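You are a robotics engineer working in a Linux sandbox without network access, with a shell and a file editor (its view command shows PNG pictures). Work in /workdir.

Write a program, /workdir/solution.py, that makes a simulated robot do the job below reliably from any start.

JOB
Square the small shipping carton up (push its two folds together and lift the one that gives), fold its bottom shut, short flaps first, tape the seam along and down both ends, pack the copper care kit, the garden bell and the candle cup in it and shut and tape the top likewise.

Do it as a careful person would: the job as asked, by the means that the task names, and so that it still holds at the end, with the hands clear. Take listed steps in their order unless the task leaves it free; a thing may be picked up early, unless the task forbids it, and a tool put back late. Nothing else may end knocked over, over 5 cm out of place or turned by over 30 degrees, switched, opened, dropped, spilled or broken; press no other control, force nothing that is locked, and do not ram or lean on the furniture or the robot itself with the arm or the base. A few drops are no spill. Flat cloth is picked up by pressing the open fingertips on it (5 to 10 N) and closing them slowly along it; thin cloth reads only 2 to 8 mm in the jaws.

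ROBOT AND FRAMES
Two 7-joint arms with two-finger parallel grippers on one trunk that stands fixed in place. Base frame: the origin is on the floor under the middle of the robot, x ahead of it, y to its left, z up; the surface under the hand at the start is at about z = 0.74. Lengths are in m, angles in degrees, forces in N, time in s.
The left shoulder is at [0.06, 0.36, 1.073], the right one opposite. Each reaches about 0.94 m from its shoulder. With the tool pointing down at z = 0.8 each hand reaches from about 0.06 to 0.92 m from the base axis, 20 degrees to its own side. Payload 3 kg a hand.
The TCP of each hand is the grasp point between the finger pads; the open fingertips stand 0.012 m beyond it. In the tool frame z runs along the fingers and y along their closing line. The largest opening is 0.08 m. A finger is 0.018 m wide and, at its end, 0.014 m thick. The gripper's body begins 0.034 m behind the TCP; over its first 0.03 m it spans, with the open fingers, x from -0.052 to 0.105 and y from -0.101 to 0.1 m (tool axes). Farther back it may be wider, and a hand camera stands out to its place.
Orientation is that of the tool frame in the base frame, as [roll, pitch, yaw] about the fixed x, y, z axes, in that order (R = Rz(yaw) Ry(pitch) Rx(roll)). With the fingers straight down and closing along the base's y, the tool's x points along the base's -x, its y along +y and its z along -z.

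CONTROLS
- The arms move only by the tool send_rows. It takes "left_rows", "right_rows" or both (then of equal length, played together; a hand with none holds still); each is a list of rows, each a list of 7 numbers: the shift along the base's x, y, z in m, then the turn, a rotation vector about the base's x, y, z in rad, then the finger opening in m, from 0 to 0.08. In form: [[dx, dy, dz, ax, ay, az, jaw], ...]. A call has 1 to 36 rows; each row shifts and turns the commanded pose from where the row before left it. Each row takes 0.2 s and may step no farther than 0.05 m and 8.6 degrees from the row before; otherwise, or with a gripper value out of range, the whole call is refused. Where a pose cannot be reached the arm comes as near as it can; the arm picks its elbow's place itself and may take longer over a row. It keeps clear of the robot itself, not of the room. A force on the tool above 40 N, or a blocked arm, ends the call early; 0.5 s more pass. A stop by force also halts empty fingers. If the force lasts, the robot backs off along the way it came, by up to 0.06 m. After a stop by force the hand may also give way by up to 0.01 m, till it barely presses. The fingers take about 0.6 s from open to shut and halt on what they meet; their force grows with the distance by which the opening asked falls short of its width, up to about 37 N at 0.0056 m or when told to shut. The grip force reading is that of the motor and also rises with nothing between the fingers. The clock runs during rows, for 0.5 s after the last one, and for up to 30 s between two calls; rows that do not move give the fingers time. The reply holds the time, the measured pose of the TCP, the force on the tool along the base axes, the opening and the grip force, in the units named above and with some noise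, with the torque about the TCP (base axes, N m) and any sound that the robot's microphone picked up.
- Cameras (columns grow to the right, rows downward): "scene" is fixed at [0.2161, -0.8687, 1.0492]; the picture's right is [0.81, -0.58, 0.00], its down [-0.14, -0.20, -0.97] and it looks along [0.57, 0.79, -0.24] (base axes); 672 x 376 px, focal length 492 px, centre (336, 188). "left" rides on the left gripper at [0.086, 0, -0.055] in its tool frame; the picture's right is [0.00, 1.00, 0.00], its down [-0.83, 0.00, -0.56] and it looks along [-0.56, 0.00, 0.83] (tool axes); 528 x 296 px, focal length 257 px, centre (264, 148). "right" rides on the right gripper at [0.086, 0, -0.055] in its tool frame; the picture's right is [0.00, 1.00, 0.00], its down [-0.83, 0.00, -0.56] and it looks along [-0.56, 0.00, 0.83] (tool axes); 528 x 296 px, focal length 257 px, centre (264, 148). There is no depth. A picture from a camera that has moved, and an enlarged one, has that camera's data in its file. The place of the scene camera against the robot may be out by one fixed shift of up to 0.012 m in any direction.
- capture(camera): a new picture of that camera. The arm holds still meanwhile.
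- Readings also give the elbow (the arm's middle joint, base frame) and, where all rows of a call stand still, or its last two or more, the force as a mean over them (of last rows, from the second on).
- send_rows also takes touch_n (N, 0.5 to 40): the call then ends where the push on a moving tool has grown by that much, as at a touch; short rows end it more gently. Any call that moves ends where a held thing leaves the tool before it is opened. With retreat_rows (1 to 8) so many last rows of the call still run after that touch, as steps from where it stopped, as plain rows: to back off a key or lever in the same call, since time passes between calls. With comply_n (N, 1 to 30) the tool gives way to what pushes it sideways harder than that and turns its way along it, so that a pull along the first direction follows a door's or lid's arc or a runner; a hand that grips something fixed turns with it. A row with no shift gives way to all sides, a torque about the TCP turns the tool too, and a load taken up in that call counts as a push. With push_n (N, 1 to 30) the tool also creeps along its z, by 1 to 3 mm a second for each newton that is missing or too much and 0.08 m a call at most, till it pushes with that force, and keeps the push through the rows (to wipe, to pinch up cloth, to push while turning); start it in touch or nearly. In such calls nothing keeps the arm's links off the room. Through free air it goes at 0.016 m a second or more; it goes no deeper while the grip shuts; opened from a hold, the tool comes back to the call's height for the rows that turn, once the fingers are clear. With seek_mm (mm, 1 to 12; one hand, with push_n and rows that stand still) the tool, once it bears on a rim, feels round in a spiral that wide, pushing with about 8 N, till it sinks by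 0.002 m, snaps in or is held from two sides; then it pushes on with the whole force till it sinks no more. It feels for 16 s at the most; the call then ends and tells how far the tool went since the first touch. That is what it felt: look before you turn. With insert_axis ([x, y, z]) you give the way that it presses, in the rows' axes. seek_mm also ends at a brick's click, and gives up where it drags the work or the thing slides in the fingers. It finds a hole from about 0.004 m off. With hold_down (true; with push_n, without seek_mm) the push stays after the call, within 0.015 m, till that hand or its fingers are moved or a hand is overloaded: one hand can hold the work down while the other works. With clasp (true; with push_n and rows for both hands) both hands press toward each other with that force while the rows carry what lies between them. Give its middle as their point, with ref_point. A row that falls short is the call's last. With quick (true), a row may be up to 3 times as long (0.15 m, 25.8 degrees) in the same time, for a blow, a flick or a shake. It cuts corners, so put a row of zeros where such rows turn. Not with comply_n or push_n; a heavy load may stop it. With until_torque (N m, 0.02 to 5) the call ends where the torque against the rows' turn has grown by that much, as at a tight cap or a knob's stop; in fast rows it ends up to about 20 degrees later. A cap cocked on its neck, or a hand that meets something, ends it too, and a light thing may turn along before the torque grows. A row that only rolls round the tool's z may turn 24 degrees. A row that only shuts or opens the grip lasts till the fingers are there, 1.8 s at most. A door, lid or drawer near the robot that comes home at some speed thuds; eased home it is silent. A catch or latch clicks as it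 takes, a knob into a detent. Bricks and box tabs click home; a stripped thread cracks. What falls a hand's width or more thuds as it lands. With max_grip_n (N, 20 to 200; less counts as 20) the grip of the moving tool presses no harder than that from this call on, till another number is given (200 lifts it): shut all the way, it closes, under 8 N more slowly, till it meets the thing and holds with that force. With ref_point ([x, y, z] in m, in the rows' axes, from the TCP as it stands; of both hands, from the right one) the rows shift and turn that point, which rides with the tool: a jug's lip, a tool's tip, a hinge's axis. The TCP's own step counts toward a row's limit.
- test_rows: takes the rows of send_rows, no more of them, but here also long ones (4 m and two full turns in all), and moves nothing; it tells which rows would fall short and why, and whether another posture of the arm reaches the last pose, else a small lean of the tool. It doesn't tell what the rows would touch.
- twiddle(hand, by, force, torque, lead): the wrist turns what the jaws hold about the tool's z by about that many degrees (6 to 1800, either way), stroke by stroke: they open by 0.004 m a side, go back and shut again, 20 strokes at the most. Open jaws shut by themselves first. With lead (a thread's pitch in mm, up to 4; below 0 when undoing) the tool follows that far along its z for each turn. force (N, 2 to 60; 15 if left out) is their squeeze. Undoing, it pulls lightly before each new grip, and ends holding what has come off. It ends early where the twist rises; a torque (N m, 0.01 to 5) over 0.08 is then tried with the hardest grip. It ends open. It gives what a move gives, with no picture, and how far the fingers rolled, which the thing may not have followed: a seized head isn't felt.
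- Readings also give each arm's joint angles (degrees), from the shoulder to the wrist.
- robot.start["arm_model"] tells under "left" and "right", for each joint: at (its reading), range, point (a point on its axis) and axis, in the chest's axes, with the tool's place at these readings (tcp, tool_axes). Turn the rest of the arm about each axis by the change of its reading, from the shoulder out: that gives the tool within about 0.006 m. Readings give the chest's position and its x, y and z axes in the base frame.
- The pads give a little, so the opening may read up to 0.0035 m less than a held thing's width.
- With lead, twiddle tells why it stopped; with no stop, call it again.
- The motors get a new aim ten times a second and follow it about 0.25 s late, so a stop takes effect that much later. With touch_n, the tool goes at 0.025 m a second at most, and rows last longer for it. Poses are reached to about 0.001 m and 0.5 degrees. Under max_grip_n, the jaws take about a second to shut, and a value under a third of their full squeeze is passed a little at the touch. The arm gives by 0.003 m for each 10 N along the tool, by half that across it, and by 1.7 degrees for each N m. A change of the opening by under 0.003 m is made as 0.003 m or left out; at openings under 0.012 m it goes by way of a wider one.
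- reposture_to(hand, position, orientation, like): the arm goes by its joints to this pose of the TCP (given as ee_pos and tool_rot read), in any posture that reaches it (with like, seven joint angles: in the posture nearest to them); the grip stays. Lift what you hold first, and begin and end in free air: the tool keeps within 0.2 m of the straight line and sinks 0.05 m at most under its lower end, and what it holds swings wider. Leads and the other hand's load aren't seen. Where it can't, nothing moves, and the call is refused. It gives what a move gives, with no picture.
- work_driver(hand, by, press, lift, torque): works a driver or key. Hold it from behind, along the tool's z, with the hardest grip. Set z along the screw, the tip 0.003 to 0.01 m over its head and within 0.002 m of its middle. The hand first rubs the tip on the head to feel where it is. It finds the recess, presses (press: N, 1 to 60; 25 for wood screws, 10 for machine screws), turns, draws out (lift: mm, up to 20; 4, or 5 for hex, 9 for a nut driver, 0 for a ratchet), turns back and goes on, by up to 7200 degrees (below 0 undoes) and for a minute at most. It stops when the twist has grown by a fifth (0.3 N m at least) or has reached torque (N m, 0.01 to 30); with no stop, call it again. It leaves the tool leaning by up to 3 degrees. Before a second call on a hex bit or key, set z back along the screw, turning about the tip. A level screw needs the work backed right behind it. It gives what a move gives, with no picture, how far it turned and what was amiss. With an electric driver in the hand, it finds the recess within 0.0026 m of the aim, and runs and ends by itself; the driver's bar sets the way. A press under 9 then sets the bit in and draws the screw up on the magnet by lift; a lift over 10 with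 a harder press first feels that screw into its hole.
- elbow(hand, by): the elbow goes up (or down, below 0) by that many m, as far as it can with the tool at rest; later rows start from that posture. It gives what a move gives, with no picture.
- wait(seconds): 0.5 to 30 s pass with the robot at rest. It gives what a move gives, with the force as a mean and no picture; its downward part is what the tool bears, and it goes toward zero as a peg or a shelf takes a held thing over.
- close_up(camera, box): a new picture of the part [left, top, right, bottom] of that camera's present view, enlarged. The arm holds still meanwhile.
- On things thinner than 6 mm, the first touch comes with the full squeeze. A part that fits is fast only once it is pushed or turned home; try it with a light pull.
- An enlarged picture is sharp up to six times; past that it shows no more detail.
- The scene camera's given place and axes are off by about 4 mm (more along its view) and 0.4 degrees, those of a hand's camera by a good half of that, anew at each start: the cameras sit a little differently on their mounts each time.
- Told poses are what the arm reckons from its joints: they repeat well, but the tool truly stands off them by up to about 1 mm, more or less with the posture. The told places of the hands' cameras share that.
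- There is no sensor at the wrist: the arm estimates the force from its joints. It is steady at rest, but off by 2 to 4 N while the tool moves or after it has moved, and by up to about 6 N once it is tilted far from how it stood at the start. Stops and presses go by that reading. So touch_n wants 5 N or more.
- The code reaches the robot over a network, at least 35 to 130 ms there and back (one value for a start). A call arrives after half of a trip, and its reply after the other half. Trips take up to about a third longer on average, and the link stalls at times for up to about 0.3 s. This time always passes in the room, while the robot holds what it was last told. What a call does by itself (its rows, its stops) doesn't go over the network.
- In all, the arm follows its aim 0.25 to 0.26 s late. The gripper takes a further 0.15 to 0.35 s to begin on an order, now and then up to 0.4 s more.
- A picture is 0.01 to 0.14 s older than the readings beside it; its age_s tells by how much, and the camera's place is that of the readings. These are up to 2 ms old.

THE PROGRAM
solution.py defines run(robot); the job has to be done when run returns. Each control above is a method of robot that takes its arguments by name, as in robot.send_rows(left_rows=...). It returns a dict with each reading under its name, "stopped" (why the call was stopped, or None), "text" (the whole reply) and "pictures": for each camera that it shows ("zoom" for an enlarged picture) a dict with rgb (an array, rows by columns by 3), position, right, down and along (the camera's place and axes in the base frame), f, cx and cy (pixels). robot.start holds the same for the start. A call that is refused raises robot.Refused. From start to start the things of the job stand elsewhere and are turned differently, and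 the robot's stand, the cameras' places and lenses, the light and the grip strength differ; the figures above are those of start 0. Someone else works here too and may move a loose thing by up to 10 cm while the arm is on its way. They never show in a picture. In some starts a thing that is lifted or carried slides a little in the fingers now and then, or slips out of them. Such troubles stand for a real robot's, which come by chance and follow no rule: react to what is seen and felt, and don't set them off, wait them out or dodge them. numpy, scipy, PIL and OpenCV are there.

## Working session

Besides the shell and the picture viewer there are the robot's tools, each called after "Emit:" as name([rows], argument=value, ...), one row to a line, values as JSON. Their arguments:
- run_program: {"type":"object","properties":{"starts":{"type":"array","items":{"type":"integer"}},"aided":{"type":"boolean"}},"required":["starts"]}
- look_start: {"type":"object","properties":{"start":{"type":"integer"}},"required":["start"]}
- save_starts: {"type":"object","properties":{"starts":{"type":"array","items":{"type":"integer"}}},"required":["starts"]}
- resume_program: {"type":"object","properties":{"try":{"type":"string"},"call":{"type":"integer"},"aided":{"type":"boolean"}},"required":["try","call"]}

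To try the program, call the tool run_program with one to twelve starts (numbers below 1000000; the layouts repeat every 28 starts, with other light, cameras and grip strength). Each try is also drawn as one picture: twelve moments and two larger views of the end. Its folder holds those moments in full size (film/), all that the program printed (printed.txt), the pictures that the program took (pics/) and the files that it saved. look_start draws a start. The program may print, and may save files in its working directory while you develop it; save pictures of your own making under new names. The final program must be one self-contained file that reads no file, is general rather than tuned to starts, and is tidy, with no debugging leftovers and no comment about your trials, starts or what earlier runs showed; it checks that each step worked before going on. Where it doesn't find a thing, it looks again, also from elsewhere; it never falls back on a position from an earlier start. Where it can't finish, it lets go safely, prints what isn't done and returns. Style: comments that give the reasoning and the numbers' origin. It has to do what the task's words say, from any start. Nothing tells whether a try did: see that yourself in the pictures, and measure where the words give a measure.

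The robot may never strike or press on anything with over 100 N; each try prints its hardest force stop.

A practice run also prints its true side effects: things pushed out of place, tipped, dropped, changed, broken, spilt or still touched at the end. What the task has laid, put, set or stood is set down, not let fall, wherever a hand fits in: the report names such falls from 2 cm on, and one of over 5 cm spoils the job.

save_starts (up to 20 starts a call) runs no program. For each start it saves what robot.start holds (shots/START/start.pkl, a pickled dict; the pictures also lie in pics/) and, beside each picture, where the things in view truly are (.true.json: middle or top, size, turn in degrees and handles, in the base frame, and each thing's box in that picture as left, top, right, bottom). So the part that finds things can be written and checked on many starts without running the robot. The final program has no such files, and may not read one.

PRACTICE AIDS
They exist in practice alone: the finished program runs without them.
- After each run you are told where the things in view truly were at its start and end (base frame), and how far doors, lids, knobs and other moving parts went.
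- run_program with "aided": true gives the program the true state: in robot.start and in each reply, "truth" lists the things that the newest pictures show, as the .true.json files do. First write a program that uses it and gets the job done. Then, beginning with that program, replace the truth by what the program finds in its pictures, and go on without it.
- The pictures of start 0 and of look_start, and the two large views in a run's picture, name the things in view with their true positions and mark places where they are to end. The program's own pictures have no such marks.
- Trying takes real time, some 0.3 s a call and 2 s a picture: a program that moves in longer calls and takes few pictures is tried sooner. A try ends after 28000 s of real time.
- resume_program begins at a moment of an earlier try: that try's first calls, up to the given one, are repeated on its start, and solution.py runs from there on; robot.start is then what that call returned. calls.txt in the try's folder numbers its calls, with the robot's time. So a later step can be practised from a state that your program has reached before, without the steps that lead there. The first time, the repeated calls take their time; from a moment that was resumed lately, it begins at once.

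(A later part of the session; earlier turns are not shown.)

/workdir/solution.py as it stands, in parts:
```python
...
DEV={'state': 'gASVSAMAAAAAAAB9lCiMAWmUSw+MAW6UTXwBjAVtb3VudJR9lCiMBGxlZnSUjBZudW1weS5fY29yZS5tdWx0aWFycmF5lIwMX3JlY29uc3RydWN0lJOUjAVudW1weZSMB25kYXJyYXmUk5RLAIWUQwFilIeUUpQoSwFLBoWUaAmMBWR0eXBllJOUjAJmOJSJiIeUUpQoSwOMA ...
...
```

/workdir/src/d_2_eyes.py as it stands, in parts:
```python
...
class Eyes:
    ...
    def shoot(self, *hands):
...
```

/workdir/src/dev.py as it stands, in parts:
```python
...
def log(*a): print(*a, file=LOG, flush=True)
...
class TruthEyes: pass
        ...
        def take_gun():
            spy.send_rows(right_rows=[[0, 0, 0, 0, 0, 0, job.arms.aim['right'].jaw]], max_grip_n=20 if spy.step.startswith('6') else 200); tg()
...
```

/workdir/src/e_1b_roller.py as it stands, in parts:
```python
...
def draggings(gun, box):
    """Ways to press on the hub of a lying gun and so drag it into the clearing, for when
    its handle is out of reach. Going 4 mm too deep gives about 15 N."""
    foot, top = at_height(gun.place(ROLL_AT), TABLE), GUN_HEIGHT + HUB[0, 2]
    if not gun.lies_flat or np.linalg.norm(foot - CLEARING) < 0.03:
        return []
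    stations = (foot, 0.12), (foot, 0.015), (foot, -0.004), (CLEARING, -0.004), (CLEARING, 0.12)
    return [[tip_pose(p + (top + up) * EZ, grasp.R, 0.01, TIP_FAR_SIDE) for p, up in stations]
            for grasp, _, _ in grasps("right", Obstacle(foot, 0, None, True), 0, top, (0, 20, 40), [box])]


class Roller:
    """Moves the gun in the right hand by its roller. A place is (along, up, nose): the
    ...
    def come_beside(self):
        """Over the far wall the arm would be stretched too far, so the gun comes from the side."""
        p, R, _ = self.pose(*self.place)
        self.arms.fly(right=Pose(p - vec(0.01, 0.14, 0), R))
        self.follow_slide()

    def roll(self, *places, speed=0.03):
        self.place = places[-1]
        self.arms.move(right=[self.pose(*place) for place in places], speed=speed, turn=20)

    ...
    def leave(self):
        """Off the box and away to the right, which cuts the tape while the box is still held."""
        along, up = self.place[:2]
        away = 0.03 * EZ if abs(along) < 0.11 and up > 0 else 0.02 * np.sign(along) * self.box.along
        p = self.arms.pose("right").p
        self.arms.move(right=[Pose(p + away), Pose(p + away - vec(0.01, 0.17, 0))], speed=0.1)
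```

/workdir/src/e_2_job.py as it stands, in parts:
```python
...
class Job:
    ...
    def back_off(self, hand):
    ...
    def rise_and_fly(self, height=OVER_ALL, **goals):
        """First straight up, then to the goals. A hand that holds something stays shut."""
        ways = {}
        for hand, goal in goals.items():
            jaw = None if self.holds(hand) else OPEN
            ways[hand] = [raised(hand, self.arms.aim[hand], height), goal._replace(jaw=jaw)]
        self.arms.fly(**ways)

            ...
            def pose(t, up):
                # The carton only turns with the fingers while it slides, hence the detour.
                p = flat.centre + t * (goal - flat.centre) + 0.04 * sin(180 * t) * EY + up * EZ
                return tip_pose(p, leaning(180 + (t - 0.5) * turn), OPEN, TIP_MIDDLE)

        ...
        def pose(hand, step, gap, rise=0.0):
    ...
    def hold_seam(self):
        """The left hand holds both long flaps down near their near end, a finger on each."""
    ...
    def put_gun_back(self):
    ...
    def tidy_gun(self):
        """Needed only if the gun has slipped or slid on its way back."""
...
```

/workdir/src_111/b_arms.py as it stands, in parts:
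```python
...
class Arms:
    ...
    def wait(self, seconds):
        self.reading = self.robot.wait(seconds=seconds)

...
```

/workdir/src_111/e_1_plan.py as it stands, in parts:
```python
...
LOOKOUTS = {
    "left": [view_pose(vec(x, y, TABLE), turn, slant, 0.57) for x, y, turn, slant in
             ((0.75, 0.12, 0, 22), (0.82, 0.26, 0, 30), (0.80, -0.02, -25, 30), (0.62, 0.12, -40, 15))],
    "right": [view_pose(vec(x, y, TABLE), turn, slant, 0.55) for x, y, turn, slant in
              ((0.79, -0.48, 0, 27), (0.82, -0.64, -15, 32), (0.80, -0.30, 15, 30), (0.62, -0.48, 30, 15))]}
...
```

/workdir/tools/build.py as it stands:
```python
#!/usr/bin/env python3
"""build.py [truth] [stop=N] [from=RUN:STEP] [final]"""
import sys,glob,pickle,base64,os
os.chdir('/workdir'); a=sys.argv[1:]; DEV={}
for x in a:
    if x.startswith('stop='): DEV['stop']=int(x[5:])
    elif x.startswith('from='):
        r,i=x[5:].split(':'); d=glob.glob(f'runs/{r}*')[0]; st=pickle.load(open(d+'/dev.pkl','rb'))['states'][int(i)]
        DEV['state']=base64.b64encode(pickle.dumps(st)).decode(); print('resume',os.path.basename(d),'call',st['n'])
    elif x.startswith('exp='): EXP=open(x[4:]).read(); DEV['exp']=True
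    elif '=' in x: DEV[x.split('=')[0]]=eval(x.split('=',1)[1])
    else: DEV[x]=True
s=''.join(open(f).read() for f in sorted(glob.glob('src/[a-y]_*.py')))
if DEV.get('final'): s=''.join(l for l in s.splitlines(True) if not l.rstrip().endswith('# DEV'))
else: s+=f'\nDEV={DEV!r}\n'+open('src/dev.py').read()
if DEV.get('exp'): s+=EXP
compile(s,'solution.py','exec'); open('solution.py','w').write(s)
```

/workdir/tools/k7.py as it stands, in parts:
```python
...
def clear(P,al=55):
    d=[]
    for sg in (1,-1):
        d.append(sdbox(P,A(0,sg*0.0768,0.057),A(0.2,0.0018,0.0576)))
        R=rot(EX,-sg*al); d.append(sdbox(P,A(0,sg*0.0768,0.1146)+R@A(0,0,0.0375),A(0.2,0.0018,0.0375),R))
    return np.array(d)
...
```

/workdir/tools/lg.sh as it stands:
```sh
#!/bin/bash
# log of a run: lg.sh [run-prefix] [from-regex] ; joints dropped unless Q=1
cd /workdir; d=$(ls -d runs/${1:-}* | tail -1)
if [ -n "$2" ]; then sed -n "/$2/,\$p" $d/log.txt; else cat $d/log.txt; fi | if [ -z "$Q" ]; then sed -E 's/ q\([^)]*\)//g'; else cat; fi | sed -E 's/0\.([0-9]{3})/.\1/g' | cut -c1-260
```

```bash
cd /workdir && sed -i 's/Going 4 mm too deep gives about 15 N/Going 4 mm too deep gives about 12 N/' src/e_1b_roller.py; cat ex/t12.py; tools/lg.sh 111_start153 | grep -E "^== (6|15)"; sed -n 396,402p runs/111_start152/calls.txt; grep -n "drop" src/dev.py | head -3 | cut -c1-80
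```

```text
def experiment(job, spy):
    A = job.arms; spy.step = '6 tape'
    for k in DEV['ks']:
        DEV['drop'] = {'gun': [k]}; spy.carried['right'] = 0
        try:
            job.take_gun(); Roller(A, job.eyes, job.box).come_beside(); job.put_gun_back()
        except Trouble as e: log('TROUBLE', e)
        z = A.pose('right').p
        job.held.clear(); job.back_off('right'); A.wait(1)
        job.rise_and_fly(right=LOOKOUTS['right'][0]); job.eyes.shoot('right')
        t = spy.truth['red tape gun']; print(k, z, {q: t[q] for q in ('yaw', 'tilt', 'handles')})
        DEV['drop'] = {}
        try:
            job.tidy_gun()
        except Trouble as e: print('  not recovered', e); break
== 6 tape the bottom (call 127)
== 15 tape the top (call 338)
396 698.3 s send_rows
397 700.1 s send_rows
398 700.2 s capture
399 701.9 s send_rows
400 707.8 s send_rows
401 710.6 s send_rows
402 712.4 s send_rows
17:            if name == 'send_rows' and DEV.get('drop') and s.job:
21:                    elif h + '_rows' in kw and ('transfer' not in str([f.name
22:                        rows = kw[h + '_rows']; k = DEV['drop'][held[0]][0] -
```

```bash
cd /workdir && cat > ex/t14.py <<'E'
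def experiment(job, spy):
    A = job.arms; spy.step = '6 tape'; job.hold_seam()
    for k in DEV['ks']:
        DEV['drop'] = {'gun': [k]}; spy.carried['right'] = 0
        try:
            job.take_gun(); r = Roller(A, job.eyes, job.box); r.come_beside(); r.roll((0.134, -0.051, 8), speed=0.1); r.leave(); job.put_gun_back(); continue
        except Trouble as e: log('TROUBLE', e)
        z = A.pose('right').p
        job.held.clear(); job.back_off('right'); A.wait(1)
        job.rise_and_fly(right=LOOKOUTS['right'][0]); job.eyes.shoot('right')
        t = spy.truth['red tape gun']; print(k, z, {q: t[q] for q in ('yaw', 'tilt', 'handles')})
        DEV['drop'] = {}
        try:
            job.tidy_gun()
        except Trouble as e: print('  not recovered', e); break
E
python3 tools/build.py from=111_start153:15 exp=ex/t14.py "ks=[36,39,42,45,48]" "drop={}"
```

```text
resume 111_start153 call 338
```

Emit:
resume_program(try="111_start153", call=338, aided=true)

```text
start 153: the program ran to its end; ended at 652 s after 33 calls; force stops 0; side effects: ship carton back top is still touched; ship carton front top is still touched; picture: runs/113_start153/film.png
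truly, at the start (base frame, m): small shipping carton middle [0.686, -0.186, 0.742], turned -65.0 degrees; copper care kit middle [0.888, 0.166, 0.756], turned 173.0 degrees; small shipping carton inside top [0.64, -0.206, 0.818], turned -65.0 degrees; garden bell middle [0.72, 0.054, 0.765], turned 139.0 degrees; candle cup middle [0.665, 0.185, 0.759], turned -45.0 degrees; small shipping carton front bottom flap middle [0.6, -0.225, 0.742], turned to 0.0 degrees (shut 90.0, open 0.0); small shipping carton left bottom flap middle [0.589, -0.191, 0.748], turned to 0.0 degrees (shut 90.0, open 0.0); small shipping carton back bottom flap middle [0.663, -0.361, 0.751], turned to 0.0 degrees (shut 90.0, open 0.0); small shipping carton left wall middle [0.671, -0.154, 0.748], turned to 2.0 degrees (shut 90.0, open 0.0); small shipping carton back wall middle [0.748, -0.322, 0.751], turned to 178.0 degrees (shut 90.0, open 0.0); small shipping carton left top flap middle [0.753, -0.116, 0.748], turned to 0.0 degrees (shut 90.0, open 0.0); small shipping carton front top flap middle [0.771, -0.146, 0.742], turned to 0.0 degrees (shut 90.0, open 0.0); small shipping carton back top flap middle [0.833, -0.283, 0.751], turned to 0.0 degrees (shut 90.0, open 0.0)
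truly, at the end (base frame, m): small shipping carton middle [0.676, -0.023, 0.797], turned 0.0 degrees; small shipping carton left top flap middle [0.605, -0.099, 0.847], turned to 93.7 degrees (shut 90.0, open 0.0); small shipping carton left wall middle [0.567, -0.101, 0.797], turned to 87.4 degrees (shut 90.0, open 0.0); small shipping carton front top flap middle [0.676, -0.062, 0.853], turned to 90.4 degrees (shut 90.0, open 0.0); small shipping carton back top flap middle [0.683, -0.139, 0.853], turned to 90.4 degrees (shut 90.0, open 0.0); small shipping carton back wall middle [0.683, -0.177, 0.797], turned to 92.5 degrees (shut 90.0, open 0.0); small shipping carton right top flap middle [0.753, -0.101, 0.846], turned to 94.7 degrees (shut 90.0, open 0.0); small shipping carton right wall middle [0.791, -0.099, 0.797], turned to 87.4 degrees (shut 90.0, open 0.0); red tape gun middle [0.765, -0.244, 0.789], turned -157.0 degrees
truly, parts that move: small shipping carton front bottom flap turns from 90 (shut) to 0 (open) degrees: 0 at the start, 0 to 90.4 on the way, 90 at the end; small shipping carton left bottom flap turns from 90 (shut) to 0 (open) degrees: 0 at the start, 0 to 158.6 on the way, 90.9 at the end; small shipping carton back bottom flap turns from 90 (shut) to 0 (open) degrees: 0 at the start, -5 to 90.4 on the way, 90 at the end; small shipping carton left wall turns from 90 (shut) to 0 (open) degrees: 2 at the start, 2 to 130.4 on the way, 87.4 at the end; small shipping carton back wall turns from 90 (shut) to 0 (open) degrees: 178 at the start, 49.6 to 178 on the way, 92.5 at the end; small shipping carton left top flap turns from 90 (shut) to 0 (open) degrees: 0 at the start, 0 to 157.7 on the way, 93.7 at the end; small shipping carton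 front top flap turns from 90 (shut) to 0 (open) degrees: 0 at the start, -119.7 to 90.4 on the way, 90.4 at the end; small shipping carton back top flap turns from 90 (shut) to 0 (open) degrees: 0 at the start, -119.5 to 90.4 on the way, 90.4 at the end
36 [ 0.8142 -0.1788  0.983 ] {'yaw': -157.0, 'tilt': 90, 'handles': [[0.851, -0.207, 0.772]]}
  not recovered the gun does not lie where it can be taken
ok 16 calls 371
```

```bash
cd /workdir && tools/lg.sh 113_start153 | tail -12 | cut -c1-200; ls runs/113_start153/pics | tail -3; cp runs/113_start153/pics/$(ls runs/113_start153/pics | grep png | tail -1) v/a.png
```

```text
360 [637]  R p(.814 -.179 .983) F(-2 1 -2) g30.8 
TROUBLE injected drop
361 [638] back_off:1303 R p(.815 -.179 .983) F(-2 0 -5) g50.0 
362 [640] back_off:1305 R p(.814 -.203 1.060) F(-2 0 -2) g49.6 
363 [642]  L p(.601 -.102 .869) F(-2 5 20) g58.7 R p(.814 -.204 1.060) F(-2 1 -2) g49.6 
364 [646]  R p(.619 -.480 1.165) F(-0 -1 -3) g79.7 
366 [648] ready_gun:1932<take_gun:1944 R p(.619 -.480 1.165) F(-0 -1 -2) g79.7 
   > find_gun TROUBLE the tape gun is not in sight met 0.59
368 [650] ready_gun:1932<take_gun:1944 R p(.619 -.587 1.148) F(-0 -0 -2) g79.7 
   > find_gun TROUBLE the tape gun is not in sight met 0.09
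370 [652] ready_gun:1932<take_gun:1944 R p(.614 -.349 1.155) F(-0 -1 -2) g79.7 
   > find_gun (.8551 -.2016) -156.2 met 0.51 err (8.2 6.3 22.2) 0.8
414_right.png
416_right.json
416_right.png
```

View /workdir/v/a.png

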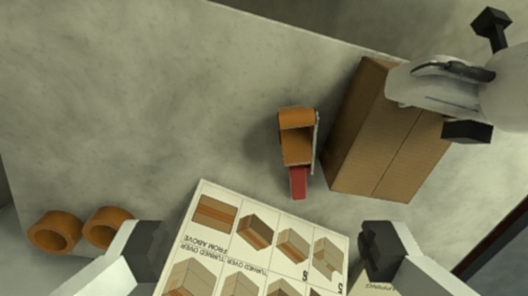

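```bash
cd /workdir && python3 tools/build.py
```

```text
(no output)
```

Emit:
run_program(starts=[160,161,162,163,164,165,166,167,168,169,170,171], aided=true)

```text
start 160: the program ran to its end; ended at 718 s after 401 calls; force stops 0; side effects: none; picture: runs/114_start160/film.png
truly, at the start (base frame, m): small shipping carton middle [0.69, -0.075, 0.742], turned -90.0 degrees; copper care kit middle [0.715, 0.345, 0.756], turned 86.0 degrees; small shipping carton inside top [0.64, -0.075, 0.818], turned -90.0 degrees; garden bell middle [0.826, 0.197, 0.765], turned -48.0 degrees; candle cup middle [0.55, 0.226, 0.759], turned -122.0 degrees; small shipping carton back bottom flap middle [0.596, -0.225, 0.751], turned to 0.0 degrees (shut 90.0, open 0.0); small shipping carton right bottom flap middle [0.6, -0.26, 0.744], turned to -0.0 degrees (shut 90.0, open 0.0); small shipping carton front bottom flap middle [0.596, -0.075, 0.742], turned to 0.0 degrees (shut 90.0, open 0.0); small shipping carton left bottom flap middle [0.6, -0.04, 0.748], turned to 0.0 degrees (shut 90.0, open 0.0); small shipping carton back wall middle [0.69, -0.225, 0.751], turned to 178.0 degrees (shut 90.0, open 0.0); small shipping carton right wall middle [0.69, -0.26, 0.744], turned to 2.0 degrees (shut 90.0, open 0.0); small shipping carton left wall middle [0.69, -0.04, 0.748], turned to 2.0 degrees (shut 90.0, open 0.0); small shipping carton back top flap middle [0.784, -0.225, 0.751], turned to 0.0 degrees (shut 90.0, open 0.0); small shipping carton right top flap middle [0.78, -0.26, 0.744], turned to -0.0 degrees (shut 90.0, open 0.0); small shipping carton front top flap middle [0.784, -0.075, 0.742], turned to 0.0 degrees (shut 90.0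, open 0.0); small shipping carton left top flap middle [0.78, -0.04, 0.748], turned to 0.0 degrees (shut 90.0, open 0.0)
truly, at the end (base frame, m): small shipping carton middle [0.676, -0.023, 0.797], turned 1.0 degrees; small shipping carton front top flap middle [0.677, -0.061, 0.853], turned to 90.4 degrees (shut 90.0, open 0.0); small shipping carton left top flap middle [0.607, -0.1, 0.847], turned to 93.5 degrees (shut 90.0, open 0.0); small shipping carton back top flap middle [0.685, -0.138, 0.853], turned to 90.2 degrees (shut 90.0, open 0.0); small shipping carton left wall middle [0.569, -0.102, 0.797], turned to 87.4 degrees (shut 90.0, open 0.0); small shipping carton back wall middle [0.686, -0.176, 0.797], turned to 92.6 degrees (shut 90.0, open 0.0)
truly, parts that move: small shipping carton back bottom flap turns from 90 (shut) to 0 (open) degrees: 0 at the start, -4.1 to 90.5 on the way, 90 at the end; small shipping carton right bottom flap turns from 90 (shut) to 0 (open) degrees: -0 at the start, -0 to 161.7 on the way, 92.2 at the end; small shipping carton front bottom flap turns from 90 (shut) to 0 (open) degrees: 0 at the start, 0 to 90.4 on the way, 90 at the end; small shipping carton left bottom flap turns from 90 (shut) to 0 (open) degrees: 0 at the start, 0 to 156.6 on the way, 89.8 at the end; small shipping carton back wall turns from 90 (shut) to 0 (open) degrees: 178 at the start, 50.7 to 178 on the way, 92.6 at the end; small shipping carton right wall turns from 90 (shut) to 0 (open) degrees: 2 at the start, 2 to 129.3 on the way, 87.4 at the end; small shipping carton left wall turns from 90 (shut) to 0 (open) degrees: 2 at the start, 2 to 129.3 on the way, 87.4 at the end; small shipping carton back top flap turns from 90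 (shut) to 0 (open) degrees: 0 at the start, -119.1 to 90.4 on the way, 90.2 at the end
Trying to pack the care kit: a finger came down on the kit
ok 16 calls 401

start 161: the program ran to its end; ended at 762 s after 433 calls; force stops 0; side effects: none; picture: runs/114_start161/film.png
truly, at the start (base frame, m): small shipping carton middle [0.694, -0.042, 0.742], turned -77.0 degrees; copper care kit middle [0.769, 0.205, 0.756], turned -148.0 degrees; small shipping carton inside top [0.646, -0.054, 0.818], turned -77.0 degrees; garden bell middle [0.892, 0.261, 0.765], turned 164.0 degrees; candle cup middle [0.641, 0.161, 0.759], turned 141.0 degrees; small shipping carton back bottom flap middle [0.637, -0.21, 0.751], turned to 0.0 degrees (shut 90.0, open 0.0); small shipping carton right bottom flap middle [0.649, -0.243, 0.744], turned to -0.0 degrees (shut 90.0, open 0.0); small shipping carton back wall middle [0.728, -0.188, 0.751], turned to 178.0 degrees (shut 90.0, open 0.0); small shipping carton right wall middle [0.737, -0.222, 0.744], turned to 2.0 degrees (shut 90.0, open 0.0); small shipping carton back top flap middle [0.82, -0.166, 0.751], turned to 0.0 degrees (shut 90.0, open 0.0); small shipping carton right top flap middle [0.824, -0.201, 0.744], turned to -0.0 degrees (shut 90.0, open 0.0); small shipping carton front bottom flap middle [0.603, -0.064, 0.742], turned to 0.0 degrees (shut 90.0, open 0.0); small shipping carton left bottom flap middle [0.598, -0.029, 0.748], turned to 0.0 degrees (shut 90.0, open 0.0); red tape gun middle [0.706, -0.489, 0.769], turned 18.0 degrees; small shipping carton left wall middle [0.686, -0.008, 0.748], turned to 2.0 degrees (shut 90.0, open 0.0); small shipping carton front top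 flap middle [0.785, -0.021, 0.742], turned to 0.0 degrees (shut 90.0, open 0.0)
truly, at the end (base frame, m): small shipping carton middle [0.678, -0.023, 0.797], turned 1.0 degrees; small shipping carton front top flap middle [0.679, -0.061, 0.853], turned to 90.4 degrees (shut 90.0, open 0.0); small shipping carton left top flap middle [0.609, -0.099, 0.847], turned to 94.0 degrees (shut 90.0, open 0.0); small shipping carton back top flap middle [0.686, -0.138, 0.853], turned to 90.2 degrees (shut 90.0, open 0.0); small shipping carton left wall middle [0.571, -0.101, 0.797], turned to 87.4 degrees (shut 90.0, open 0.0); small shipping carton back wall middle [0.687, -0.176, 0.797], turned to 92.6 degrees (shut 90.0, open 0.0)
truly, parts that move: small shipping carton back bottom flap turns from 90 (shut) to 0 (open) degrees: 0 at the start, -4.5 to 90.4 on the way, 90 at the end; small shipping carton right bottom flap turns from 90 (shut) to 0 (open) degrees: -0 at the start, -0 to 157.4 on the way, 90.3 at the end; small shipping carton back wall turns from 90 (shut) to 0 (open) degrees: 178 at the start, 50 to 178 on the way, 92.6 at the end; small shipping carton right wall turns from 90 (shut) to 0 (open) degrees: 2 at the start, 2 to 130 on the way, 87.4 at the end; small shipping carton back top flap turns from 90 (shut) to 0 (open) degrees: 0 at the start, -118.8 to 90.4 on the way, 90.2 at the end; small shipping carton right top flap turns from 90 (shut) to 0 (open) degrees: -0 at the start, -0 to 160 on the way, 94.8 at the end; small shipping carton front bottom flap turns from 90 (shut) to 0 (open) degrees: 0 at the start, 0 to 90.5 on the way, 90 at the end; small shipping carton left bottom flap turns from 90 (shut) to 0 (open) degrees: 0 at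 the start, 0 to 162.2 on the way, 92.8 at the end
Trying to tape the bottom: stopped in row 28 (right hand): the held thing left the tool; the commanded pose is now the measured one
Trying to tape the top: stopped in row 21 (right hand): the held thing left the tool; the commanded pose is now the measured one
ok 16 calls 433

start 162: the program ran to its end; ended at 767 s after 423 calls; force stops 0; side effects: none; picture: runs/114_start162/film.png
truly, at the start (base frame, m): small shipping carton middle [0.72, -0.118, 0.742], turned -84.0 degrees; copper care kit middle [0.812, 0.212, 0.756], turned -77.0 degrees; small shipping carton inside top [0.671, -0.123, 0.818], turned -84.0 degrees; garden bell middle [0.645, 0.044, 0.765], turned -82.0 degrees; candle cup middle [0.613, 0.189, 0.759], turned -146.0 degrees; small shipping carton back bottom flap middle [0.643, -0.277, 0.751], turned to 0.0 degrees (shut 90.0, open 0.0); small shipping carton right bottom flap middle [0.65, -0.311, 0.744], turned to -0.0 degrees (shut 90.0, open 0.0); small shipping carton front bottom flap middle [0.627, -0.128, 0.742], turned to 0.0 degrees (shut 90.0, open 0.0); small shipping carton back wall middle [0.736, -0.267, 0.751], turned to 178.0 degrees (shut 90.0, open 0.0); small shipping carton right wall middle [0.74, -0.302, 0.744], turned to 2.0 degrees (shut 90.0, open 0.0); small shipping carton left bottom flap middle [0.627, -0.093, 0.748], turned to 0.0 degrees (shut 90.0, open 0.0); red tape gun middle [0.7, -0.458, 0.769], turned 11.0 degrees; small shipping carton left wall middle [0.717, -0.083, 0.748], turned to 2.0 degrees (shut 90.0, open 0.0); small shipping carton back top flap middle [0.829, -0.257, 0.751], turned to 0.0 degrees (shut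 90.0, open 0.0); small shipping carton front top flap middle [0.814, -0.108, 0.742], turned to 0.0 degrees (shut 90.0, open 0.0); small shipping carton left top flap middle [0.806, -0.074, 0.748], turned to 0.0 degrees (shut 90.0, open 0.0)
truly, at the end (base frame, m): small shipping carton middle [0.679, -0.024, 0.797], turned 1.0 degrees; small shipping carton front top flap middle [0.68, -0.062, 0.853], turned to 90.4 degrees (shut 90.0, open 0.0); small shipping carton left top flap middle [0.61, -0.101, 0.846], turned to 94.8 degrees (shut 90.0, open 0.0); small shipping carton back top flap middle [0.688, -0.139, 0.853], turned to 90.1 degrees (shut 90.0, open 0.0); small shipping carton left wall middle [0.572, -0.103, 0.797], turned to 87.4 degrees (shut 90.0, open 0.0); small shipping carton back wall middle [0.688, -0.178, 0.797], turned to 92.6 degrees (shut 90.0, open 0.0)
truly, parts that move: small shipping carton back bottom flap turns from 90 (shut) to 0 (open) degrees: 0 at the start, -3.8 to 90.4 on the way, 90 at the end; small shipping carton right bottom flap turns from 90 (shut) to 0 (open) degrees: -0 at the start, -0 to 159.2 on the way, 91.1 at the end; small shipping carton front bottom flap turns from 90 (shut) to 0 (open) degrees: 0 at the start, 0 to 90.4 on the way, 90 at the end; small shipping carton back wall turns from 90 (shut) to 0 (open) degrees: 178 at the start, 50 to 178 on the way, 92.6 at the end; small shipping carton right wall turns from 90 (shut) to 0 (open) degrees: 2 at the start, 2 to 130 on the way, 87.4 at the end; small shipping carton left bottom flap turns from 90 (shut) to 0 (open) degrees: 0 at the start, 0 to 160.1 on the way, 91.8 at the end; small shipping carton left wall turns from 90 (shut) to 0 (open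) degrees: 2 at the start, 2 to 130 on the way, 87.4 at the end; small shipping carton back top flap turns from 90 (shut) to 0 (open) degrees: 0 at the start, -118.9 to 90.4 on the way, 90.1 at the end
ok 16 calls 423

start 163: the program ran to its end; ended at 723 s after 413 calls; force stops 0; side effects: none; picture: runs/114_start163/film.png
truly, at the start (base frame, m): small shipping carton middle [0.695, -0.109, 0.742], turned -94.0 degrees; copper care kit middle [0.817, 0.084, 0.756], turned 144.0 degrees; small shipping carton inside top [0.645, -0.105, 0.818], turned -94.0 degrees; garden bell middle [0.761, 0.328, 0.765], turned 106.0 degrees; candle cup middle [0.709, 0.126, 0.759], turned -168.0 degrees; small shipping carton back bottom flap middle [0.59, -0.251, 0.751], turned to 0.0 degrees (shut 90.0, open 0.0); small shipping carton right bottom flap middle [0.591, -0.286, 0.744], turned to -0.0 degrees (shut 90.0, open 0.0); small shipping carton back wall middle [0.683, -0.258, 0.751], turned to 178.0 degrees (shut 90.0, open 0.0); small shipping carton right wall middle [0.681, -0.293, 0.744], turned to 2.0 degrees (shut 90.0, open 0.0); small shipping carton front bottom flap middle [0.601, -0.101, 0.742], turned to 0.0 degrees (shut 90.0, open 0.0); small shipping carton left bottom flap middle [0.608, -0.067, 0.748], turned to 0.0 degrees (shut 90.0, open 0.0); small shipping carton back top flap middle [0.777, -0.265, 0.751], turned to 0.0 degrees (shut 90.0, open 0.0); small shipping carton right top flap middle [0.77, -0.3, 0.744], turned to -0.0 degrees (shut 90.0, open 0.0); small shipping carton left wall middle [0.698, -0.074, 0.748], turned to 2.0 degrees (shut 90.0, open 0.0); small shipping carton front top flap middle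 [0.788, -0.116, 0.742], turned to 0.0 degrees (shut 90.0, open 0.0); small shipping carton left top flap middle [0.787, -0.081, 0.748], turned to 0.0 degrees (shut 90.0, open 0.0)
truly, at the end (base frame, m): small shipping carton middle [0.677, -0.024, 0.797], turned 1.0 degrees; small shipping carton left top flap middle [0.608, -0.1, 0.847], turned to 93.1 degrees (shut 90.0, open 0.0); small shipping carton front top flap middle [0.678, -0.063, 0.853], turned to 90.4 degrees (shut 90.0, open 0.0); small shipping carton back top flap middle [0.685, -0.14, 0.853], turned to 90.2 degrees (shut 90.0, open 0.0); small shipping carton left wall middle [0.57, -0.102, 0.797], turned to 87.5 degrees (shut 90.0, open 0.0); small shipping carton back wall middle [0.685, -0.178, 0.797], turned to 92.5 degrees (shut 90.0, open 0.0)
truly, parts that move: small shipping carton back bottom flap turns from 90 (shut) to 0 (open) degrees: 0 at the start, -4.2 to 90.4 on the way, 90 at the end; small shipping carton right bottom flap turns from 90 (shut) to 0 (open) degrees: -0 at the start, -0 to 155.9 on the way, 89.7 at the end; small shipping carton back wall turns from 90 (shut) to 0 (open) degrees: 178 at the start, 49.7 to 178 on the way, 92.5 at the end; small shipping carton right wall turns from 90 (shut) to 0 (open) degrees: 2 at the start, 2 to 130.3 on the way, 87.5 at the end; small shipping carton front bottom flap turns from 90 (shut) to 0 (open) degrees: 0 at the start, -0.5 to 90.5 on the way, 90 at the end; small shipping carton left bottom flap turns from 90 (shut) to 0 (open) degrees: 0 at the start, 0 to 162.9 on the way, 93.2 at the end; small shipping carton back top flap turns from 90 (shut) to 0 (open) degrees: 0 at the start, -118.9 to 90.5 on the way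, 90.2 at the end; small shipping carton right top flap turns from 90 (shut) to 0 (open) degrees: -0 at the start, -0 to 161.3 on the way, 95.6 at the end
ok 16 calls 413

start 164: the program ran to its end; ended at 795 s after 459 calls; force stops 0; side effects: none; picture: runs/114_start164/film.png
truly, at the start (base frame, m): small shipping carton middle [0.74, -0.125, 0.742], turned -90.0 degrees; copper care kit middle [0.701, 0.26, 0.756], turned 138.0 degrees; small shipping carton inside top [0.69, -0.125, 0.818], turned -90.0 degrees; garden bell middle [0.735, 0.13, 0.765], turned 176.0 degrees; candle cup middle [0.856, 0.165, 0.759], turned -140.0 degrees; small shipping carton back bottom flap middle [0.646, -0.275, 0.751], turned to 0.0 degrees (shut 90.0, open 0.0); small shipping carton right bottom flap middle [0.65, -0.31, 0.744], turned to -0.0 degrees (shut 90.0, open 0.0); small shipping carton front bottom flap middle [0.646, -0.125, 0.742], turned to 0.0 degrees (shut 90.0, open 0.0); small shipping carton left bottom flap middle [0.65, -0.09, 0.748], turned to 0.0 degrees (shut 90.0, open 0.0); small shipping carton back wall middle [0.74, -0.275, 0.751], turned to 178.0 degrees (shut 90.0, open 0.0); small shipping carton right wall middle [0.74, -0.31, 0.744], turned to 2.0 degrees (shut 90.0, open 0.0); small shipping carton left wall middle [0.74, -0.09, 0.748], turned to 2.0 degrees (shut 90.0, open 0.0)
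truly, at the end (base frame, m): small shipping carton middle [0.656, -0.022, 0.797], turned 2.0 degrees; small shipping carton front top flap middle [0.657, -0.061, 0.853], turned to 90.4 degrees (shut 90.0, open 0.0); small shipping carton back top flap middle [0.666, -0.138, 0.853], turned to 90.2 degrees (shut 90.0, open 0.0); small shipping carton left top flap middle [0.588, -0.1, 0.847], turned to 93.5 degrees (shut 90.0, open 0.0); small shipping carton back wall middle [0.667, -0.176, 0.797], turned to 92.6 degrees (shut 90.0, open 0.0); small shipping carton left wall middle [0.55, -0.102, 0.797], turned to 87.4 degrees (shut 90.0, open 0.0)
truly, parts that move: small shipping carton back bottom flap turns from 90 (shut) to 0 (open) degrees: 0 at the start, -3.8 to 90.5 on the way, 90 at the end; small shipping carton right bottom flap turns from 90 (shut) to 0 (open) degrees: -0 at the start, -0 to 161.7 on the way, 92 at the end; small shipping carton front bottom flap turns from 90 (shut) to 0 (open) degrees: 0 at the start, 0 to 90.4 on the way, 90 at the end; small shipping carton left bottom flap turns from 90 (shut) to 0 (open) degrees: 0 at the start, 0 to 156.7 on the way, 89.7 at the end; small shipping carton back wall turns from 90 (shut) to 0 (open) degrees: 178 at the start, 49.8 to 178 on the way, 92.6 at the end; small shipping carton right wall turns from 90 (shut) to 0 (open) degrees: 2 at the start, 2 to 130.2 on the way, 87.4 at the end; small shipping carton left wall turns from 90 (shut) to 0 (open) degrees: 2 at the start, 2 to 130.2 on the way, 87.4 at the end; small shipping carton left top flap turns from 90 (shut) to 0 (open) degrees: 0 at the start, 0 to 158 on the way, 93.5 at the end
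Trying to tape the top: stopped in row 5 (right hand): the held thing left the tool; the commanded pose is now the measured one
Trying to tape the top: stopped in row 5 (right hand): the held thing left the tool; the commanded pose is now the measured one
ok 16 calls 459

start 165: the program ran to its end; ended at 790 s after 425 calls; force stops 0; side effects: none; picture: runs/114_start165/film.png
truly, at the start (base frame, m): small shipping carton middle [0.744, -0.184, 0.742], turned -132.0 degrees; copper care kit middle [0.639, 0.102, 0.756], turned 114.0 degrees; small shipping carton inside top [0.708, -0.151, 0.818], turned -132.0 degrees; garden bell middle [0.794, 0.042, 0.765], turned -24.0 degrees; candle cup middle [0.778, 0.179, 0.759], turned 85.0 degrees; small shipping carton back bottom flap middle [0.574, -0.231, 0.751], turned to 0.0 degrees (shut 90.0, open 0.0); small shipping carton right bottom flap middle [0.553, -0.26, 0.744], turned to -0.0 degrees (shut 90.0, open 0.0); small shipping carton back wall middle [0.643, -0.295, 0.751], turned to 178.0 degrees (shut 90.0, open 0.0); small shipping carton front bottom flap middle [0.675, -0.121, 0.742], turned to 0.0 degrees (shut 90.0, open 0.0); small shipping carton left bottom flap middle [0.702, -0.097, 0.748], turned to 0.0 degrees (shut 90.0, open 0.0); small shipping carton back top flap middle [0.713, -0.358, 0.751], turned to 0.0 degrees (shut 90.0, open 0.0); small shipping carton left wall middle [0.768, -0.158, 0.748], turned to 2.0 degrees (shut 90.0, open 0.0); small shipping carton front top flap middle [0.814, -0.247, 0.742], turned to 0.0 degrees (shut 90.0, open 0.0); small shipping carton left top flap middle [0.835, -0.219, 0.748], turned to 0.0 degrees (shut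 90.0, open 0.0)
truly, at the end (base frame, m): small shipping carton middle [0.675, -0.021, 0.797], turned 1.0 degrees; small shipping carton front top flap middle [0.676, -0.059, 0.853], turned to 90.4 degrees (shut 90.0, open 0.0); small shipping carton left top flap middle [0.606, -0.097, 0.847], turned to 93.1 degrees (shut 90.0, open 0.0); small shipping carton back top flap middle [0.683, -0.136, 0.853], turned to 90.2 degrees (shut 90.0, open 0.0); small shipping carton left wall middle [0.568, -0.099, 0.797], turned to 87.4 degrees (shut 90.0, open 0.0); small shipping carton back wall middle [0.684, -0.174, 0.797], turned to 92.6 degrees (shut 90.0, open 0.0); small shipping carton right top flap middle [0.753, -0.098, 0.846], turned to 94.4 degrees (shut 90.0, open 0.0)
truly, parts that move: small shipping carton back bottom flap turns from 90 (shut) to 0 (open) degrees: 0 at the start, -3.6 to 90.4 on the way, 90 at the end; small shipping carton right bottom flap turns from 90 (shut) to 0 (open) degrees: -0 at the start, -0 to 159.4 on the way, 91.2 at the end; small shipping carton back wall turns from 90 (shut) to 0 (open) degrees: 178 at the start, 50 to 178 on the way, 92.6 at the end; small shipping carton front bottom flap turns from 90 (shut) to 0 (open) degrees: 0 at the start, 0 to 90.4 on the way, 90 at the end; small shipping carton left bottom flap turns from 90 (shut) to 0 (open) degrees: 0 at the start, 0 to 157 on the way, 90 at the end; small shipping carton back top flap turns from 90 (shut) to 0 (open) degrees: 0 at the start, -119.8 to 90.4 on the way, 90.2 at the end; small shipping carton left wall turns from 90 (shut) to 0 (open) degrees: 2 at the start, 2 to 130 on the way, 87.4 at the end; small shipping carton front top flap turns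 from 90 (shut) to 0 (open) degrees: 0 at the start, -119.2 to 90.4 on the way, 90.4 at the end
Trying to pack the cup: stopped in row 7 (left hand): the held thing left the tool; the commanded pose is now the measured one
ok 16 calls 425

start 166: the program ran to its end; ended at 782 s after 424 calls; force stops 0; side effects: none; picture: runs/114_start166/film.png
truly, at the start (base frame, m): small shipping carton middle [0.722, -0.269, 0.742], turned -90.0 degrees; copper care kit middle [0.605, 0.007, 0.756], turned 9.0 degrees; small shipping carton inside top [0.672, -0.269, 0.818], turned -90.0 degrees; garden bell middle [0.713, 0.052, 0.765], turned 152.0 degrees; candle cup middle [0.714, -0.079, 0.759], turned 115.0 degrees; small shipping carton back bottom flap middle [0.627, -0.418, 0.751], turned to 0.0 degrees (shut 90.0, open 0.0); small shipping carton front bottom flap middle [0.628, -0.268, 0.742], turned to 0.0 degrees (shut 90.0, open 0.0); small shipping carton left bottom flap middle [0.632, -0.233, 0.748], turned to 0.0 degrees (shut 90.0, open 0.0); small shipping carton right bottom flap middle [0.631, -0.453, 0.744], turned to -0.0 degrees (shut 90.0, open 0.0); small shipping carton back wall middle [0.721, -0.419, 0.751], turned to 178.0 degrees (shut 90.0, open 0.0); small shipping carton left wall middle [0.722, -0.234, 0.748], turned to 2.0 degrees (shut 90.0, open 0.0); small shipping carton right wall middle [0.721, -0.454, 0.744], turned to 2.0 degrees (shut 90.0, open 0.0); small shipping carton back top flap middle [0.815, -0.419, 0.751], turned to 0.0 degrees (shut 90.0, open 0.0); small shipping carton front top flap middle [0.815, -0.269, 0.742], turned to 0.0 degrees (shut 90.0, open 0.0); small shipping carton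 left top flap middle [0.812, -0.234, 0.748], turned to 0.0 degrees (shut 90.0, open 0.0); small shipping carton right top flap middle [0.81, -0.454, 0.744], turned to -0.0 degrees (shut 90.0, open 0.0)
truly, at the end (base frame, m): small shipping carton middle [0.676, -0.023, 0.797], turned 1.0 degrees; small shipping carton front top flap middle [0.677, -0.061, 0.853], turned to 90.4 degrees (shut 90.0, open 0.0); small shipping carton left top flap middle [0.607, -0.099, 0.846], turned to 94.0 degrees (shut 90.0, open 0.0); small shipping carton back top flap middle [0.684, -0.139, 0.853], turned to 90.2 degrees (shut 90.0, open 0.0); small shipping carton left wall middle [0.569, -0.101, 0.797], turned to 87.4 degrees (shut 90.0, open 0.0); small shipping carton back wall middle [0.685, -0.177, 0.797], turned to 92.6 degrees (shut 90.0, open 0.0)
truly, parts that move: small shipping carton back bottom flap turns from 90 (shut) to 0 (open) degrees: 0 at the start, -3.8 to 90.5 on the way, 90 at the end; small shipping carton front bottom flap turns from 90 (shut) to 0 (open) degrees: 0 at the start, 0 to 90.4 on the way, 90 at the end; small shipping carton left bottom flap turns from 90 (shut) to 0 (open) degrees: 0 at the start, 0 to 155.3 on the way, 89.7 at the end; small shipping carton right bottom flap turns from 90 (shut) to 0 (open) degrees: -0 at the start, -0 to 163.4 on the way, 93.5 at the end; small shipping carton back wall turns from 90 (shut) to 0 (open) degrees: 178 at the start, 49.9 to 178 on the way, 92.6 at the end; small shipping carton left wall turns from 90 (shut) to 0 (open) degrees: 2 at the start, 2 to 130.1 on the way, 87.4 at the end; small shipping carton right wall turns from 90 (shut) to 0 (open) degrees: 2 at the start, 2 to 130.1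 on the way, 87.4 at the end; small shipping carton back top flap turns from 90 (shut) to 0 (open) degrees: 0 at the start, -118.7 to 90.5 on the way, 90.2 at the end
ok 16 calls 424

start 167: the program ran to its end; ended at 213 s after 126 calls; force stops 0; side effects: none; picture: runs/114_start167/film.png
truly, at the start (base frame, m): small shipping carton middle [0.667, -0.135, 0.742], turned -74.0 degrees; copper care kit middle [0.673, 0.143, 0.756], turned -35.0 degrees; small shipping carton inside top [0.619, -0.149, 0.818], turned -74.0 degrees; garden bell middle [0.818, 0.067, 0.765], turned 56.0 degrees; candle cup middle [0.895, 0.205, 0.759], turned -89.0 degrees; small shipping carton front bottom flap middle [0.577, -0.161, 0.742], turned to 0.0 degrees (shut 90.0, open 0.0); small shipping carton left bottom flap middle [0.571, -0.126, 0.748], turned to 0.0 degrees (shut 90.0, open 0.0); small shipping carton back bottom flap middle [0.617, -0.305, 0.751], turned to 0.0 degrees (shut 90.0, open 0.0); small shipping carton left wall middle [0.657, -0.101, 0.748], turned to 2.0 degrees (shut 90.0, open 0.0); small shipping carton right bottom flap middle [0.631, -0.338, 0.744], turned to -0.0 degrees (shut 90.0, open 0.0); small shipping carton back wall middle [0.708, -0.28, 0.751], turned to 178.0 degrees (shut 90.0, open 0.0); small shipping carton right wall middle [0.717, -0.314, 0.744], turned to 2.0 degrees (shut 90.0, open 0.0); small shipping carton left top flap middle [0.744, -0.077, 0.748], turned to 0.0 degrees (shut 90.0, open 0.0); small shipping carton front top flap middle [0.757, -0.11, 0.742], turned to 0.0 degrees (shut 90.0, open 0.0); small shipping carton back top flap middle [0.798, -0.254, 0.751], turned to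 0.0 degrees (shut 90.0, open 0.0); small shipping carton right top flap middle [0.804, -0.289, 0.744], turned to -0.0 degrees (shut 90.0, open 0.0)
truly, at the end (base frame, m): small shipping carton middle [0.667, -0.135, 0.742], turned -74.0 degrees; copper care kit middle [0.599, 0.253, 0.756], turned -90.0 degrees; small shipping carton inside top [0.619, -0.149, 0.818], turned -74.0 degrees; garden bell middle [0.909, 0.033, 0.765], turned 57.0 degrees; candle cup middle [0.689, 0.278, 0.759], turned -89.0 degrees
truly, parts that move: small shipping carton front bottom flap turns from 90 (shut) to 0 (open) degrees: 0 at the start, 0 to 0 on the way, 0 at the end; small shipping carton left bottom flap turns from 90 (shut) to 0 (open) degrees: 0 at the start, 0 to 0 on the way, 0 at the end; small shipping carton back bottom flap turns from 90 (shut) to 0 (open) degrees: 0 at the start, 0 to 0 on the way, 0 at the end; small shipping carton left wall turns from 90 (shut) to 0 (open) degrees: 2 at the start, 2 to 2 on the way, 2 at the end; small shipping carton right bottom flap turns from 90 (shut) to 0 (open) degrees: -0 at the start, -0 to -0 on the way, -0 at the end; small shipping carton back wall turns from 90 (shut) to 0 (open) degrees: 178 at the start, 178 to 178 on the way, 178 at the end; small shipping carton right wall turns from 90 (shut) to 0 (open) degrees: 2 at the start, 2 to 2 on the way, 2 at the end; small shipping carton left top flap turns from 90 (shut) to 0 (open) degrees: 0 at the start, 0 to 0 on the way, 0 at the end
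Trying to move the goods aside: the bell is not between the fingers
Trying to move the goods aside: stopped in row 5 (left hand): the held thing left the tool; the commanded pose is now the measured one
Trying to move the goods aside: there is no way to move the goods aside
Trying to move the goods aside: there is no way to move the goods aside
Trying to move the goods aside: there is no way to move the goods aside
Trying to move the goods aside: there is no way to move the goods aside
Trying to move the goods aside: there is no way to move the goods aside
Trying to move the goods aside: there is no way to move the goods aside
FAILED 1 move the goods aside call 126 RuntimeError('gave up')

start 168: the program ran to its end; ended at 759 s after 431 calls; force stops 0; side effects: none; picture: runs/114_start168/film.png
truly, at the start (base frame, m): small shipping carton middle [0.715, -0.266, 0.742], turned -80.0 degrees; copper care kit middle [0.596, -0.058, 0.756], turned -92.0 degrees; small shipping carton inside top [0.667, -0.275, 0.818], turned -80.0 degrees; garden bell middle [0.69, 0.044, 0.765], turned 49.0 degrees; candle cup middle [0.774, -0.06, 0.759], turned 167.0 degrees; small shipping carton front bottom flap middle [0.623, -0.283, 0.742], turned to 0.0 degrees (shut 90.0, open 0.0); small shipping carton left bottom flap middle [0.621, -0.248, 0.748], turned to 0.0 degrees (shut 90.0, open 0.0); small shipping carton back bottom flap middle [0.65, -0.431, 0.751], turned to 0.0 degrees (shut 90.0, open 0.0); small shipping carton right bottom flap middle [0.66, -0.464, 0.744], turned to -0.0 degrees (shut 90.0, open 0.0); small shipping carton left wall middle [0.709, -0.232, 0.748], turned to 2.0 degrees (shut 90.0, open 0.0); small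 shipping carton back wall middle [0.742, -0.414, 0.751], turned to 178.0 degrees (shut 90.0, open 0.0); small shipping carton right wall middle [0.748, -0.449, 0.744], turned to 2.0 degrees (shut 90.0, open 0.0)
truly, at the end (base frame, m): small shipping carton middle [0.678, -0.023, 0.797], turned 1.0 degrees; small shipping carton front top flap middle [0.679, -0.061, 0.853], turned to 90.4 degrees (shut 90.0, open 0.0); small shipping carton left top flap middle [0.609, -0.099, 0.846], turned to 94.0 degrees (shut 90.0, open 0.0); small shipping carton back top flap middle [0.687, -0.138, 0.853], turned to 90.2 degrees (shut 90.0, open 0.0); small shipping carton left wall middle [0.571, -0.101, 0.797], turned to 87.4 degrees (shut 90.0, open 0.0); small shipping carton back wall middle [0.687, -0.176, 0.797], turned to 92.6 degrees (shut 90.0, open 0.0)
truly, parts that move: small shipping carton front bottom flap turns from 90 (shut) to 0 (open) degrees: 0 at the start, -0.9 to 90.5 on the way, 90 at the end; small shipping carton left bottom flap turns from 90 (shut) to 0 (open) degrees: 0 at the start, 0 to 162 on the way, 92.7 at the end; small shipping carton back bottom flap turns from 90 (shut) to 0 (open) degrees: 0 at the start, -3.9 to 90.4 on the way, 90 at the end; small shipping carton right bottom flap turns from 90 (shut) to 0 (open) degrees: -0 at the start, -0 to 157.2 on the way, 90.2 at the end; small shipping carton left wall turns from 90 (shut) to 0 (open) degrees: 2 at the start, 2 to 129.9 on the way, 87.4 at the end; small shipping carton back wall turns from 90 (shut) to 0 (open) degrees: 178 at the start, 50.1 to 178 on the way, 92.6 at the end; small shipping carton right wall turns from 90 (shut) to 0 (open) degrees: 2 at the start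, 2 to 129.9 on the way, 87.4 at the end; small shipping carton left top flap turns from 90 (shut) to 0 (open) degrees: 0 at the start, -0.1 to 158.2 on the way, 94 at the end
ok 16 calls 431

start 169: the program ran to its end; ended at 755 s after 418 calls; force stops 0; side effects: none; picture: runs/114_start169/film.png
truly, at the start (base frame, m): small shipping carton middle [0.722, -0.187, 0.742], turned -94.0 degrees; copper care kit middle [0.641, 0.145, 0.756], turned -134.0 degrees; small shipping carton inside top [0.673, -0.184, 0.818], turned -94.0 degrees; garden bell middle [0.636, 0.006, 0.765], turned -126.0 degrees; candle cup middle [0.807, 0.145, 0.759], turned -129.0 degrees; small shipping carton back bottom flap middle [0.618, -0.33, 0.751], turned to 0.0 degrees (shut 90.0, open 0.0); small shipping carton front bottom flap middle [0.628, -0.181, 0.742], turned to 0.0 degrees (shut 90.0, open 0.0); small shipping carton right bottom flap middle [0.62, -0.365, 0.744], turned to -0.0 degrees (shut 90.0, open 0.0); small shipping carton left bottom flap middle [0.635, -0.146, 0.748], turned to 0.0 degrees (shut 90.0, open 0.0); small shipping carton back wall middle [0.712, -0.336, 0.751], turned to 178.0 degrees (shut 90.0, open 0.0); small shipping carton left wall middle [0.724, -0.152, 0.748], turned to 2.0 degrees (shut 90.0, open 0.0); small shipping carton back top flap middle [0.805, -0.343, 0.751], turned to 0.0 degrees (shut 90.0, open 0.0); small shipping carton front top flap middle [0.816, -0.193, 0.742], turned to 0.0 degrees (shut 90.0, open 0.0); small shipping carton left top flap middle [0.814, -0.158, 0.748], turned to 0.0 degrees (shut 90.0, open 0.0)
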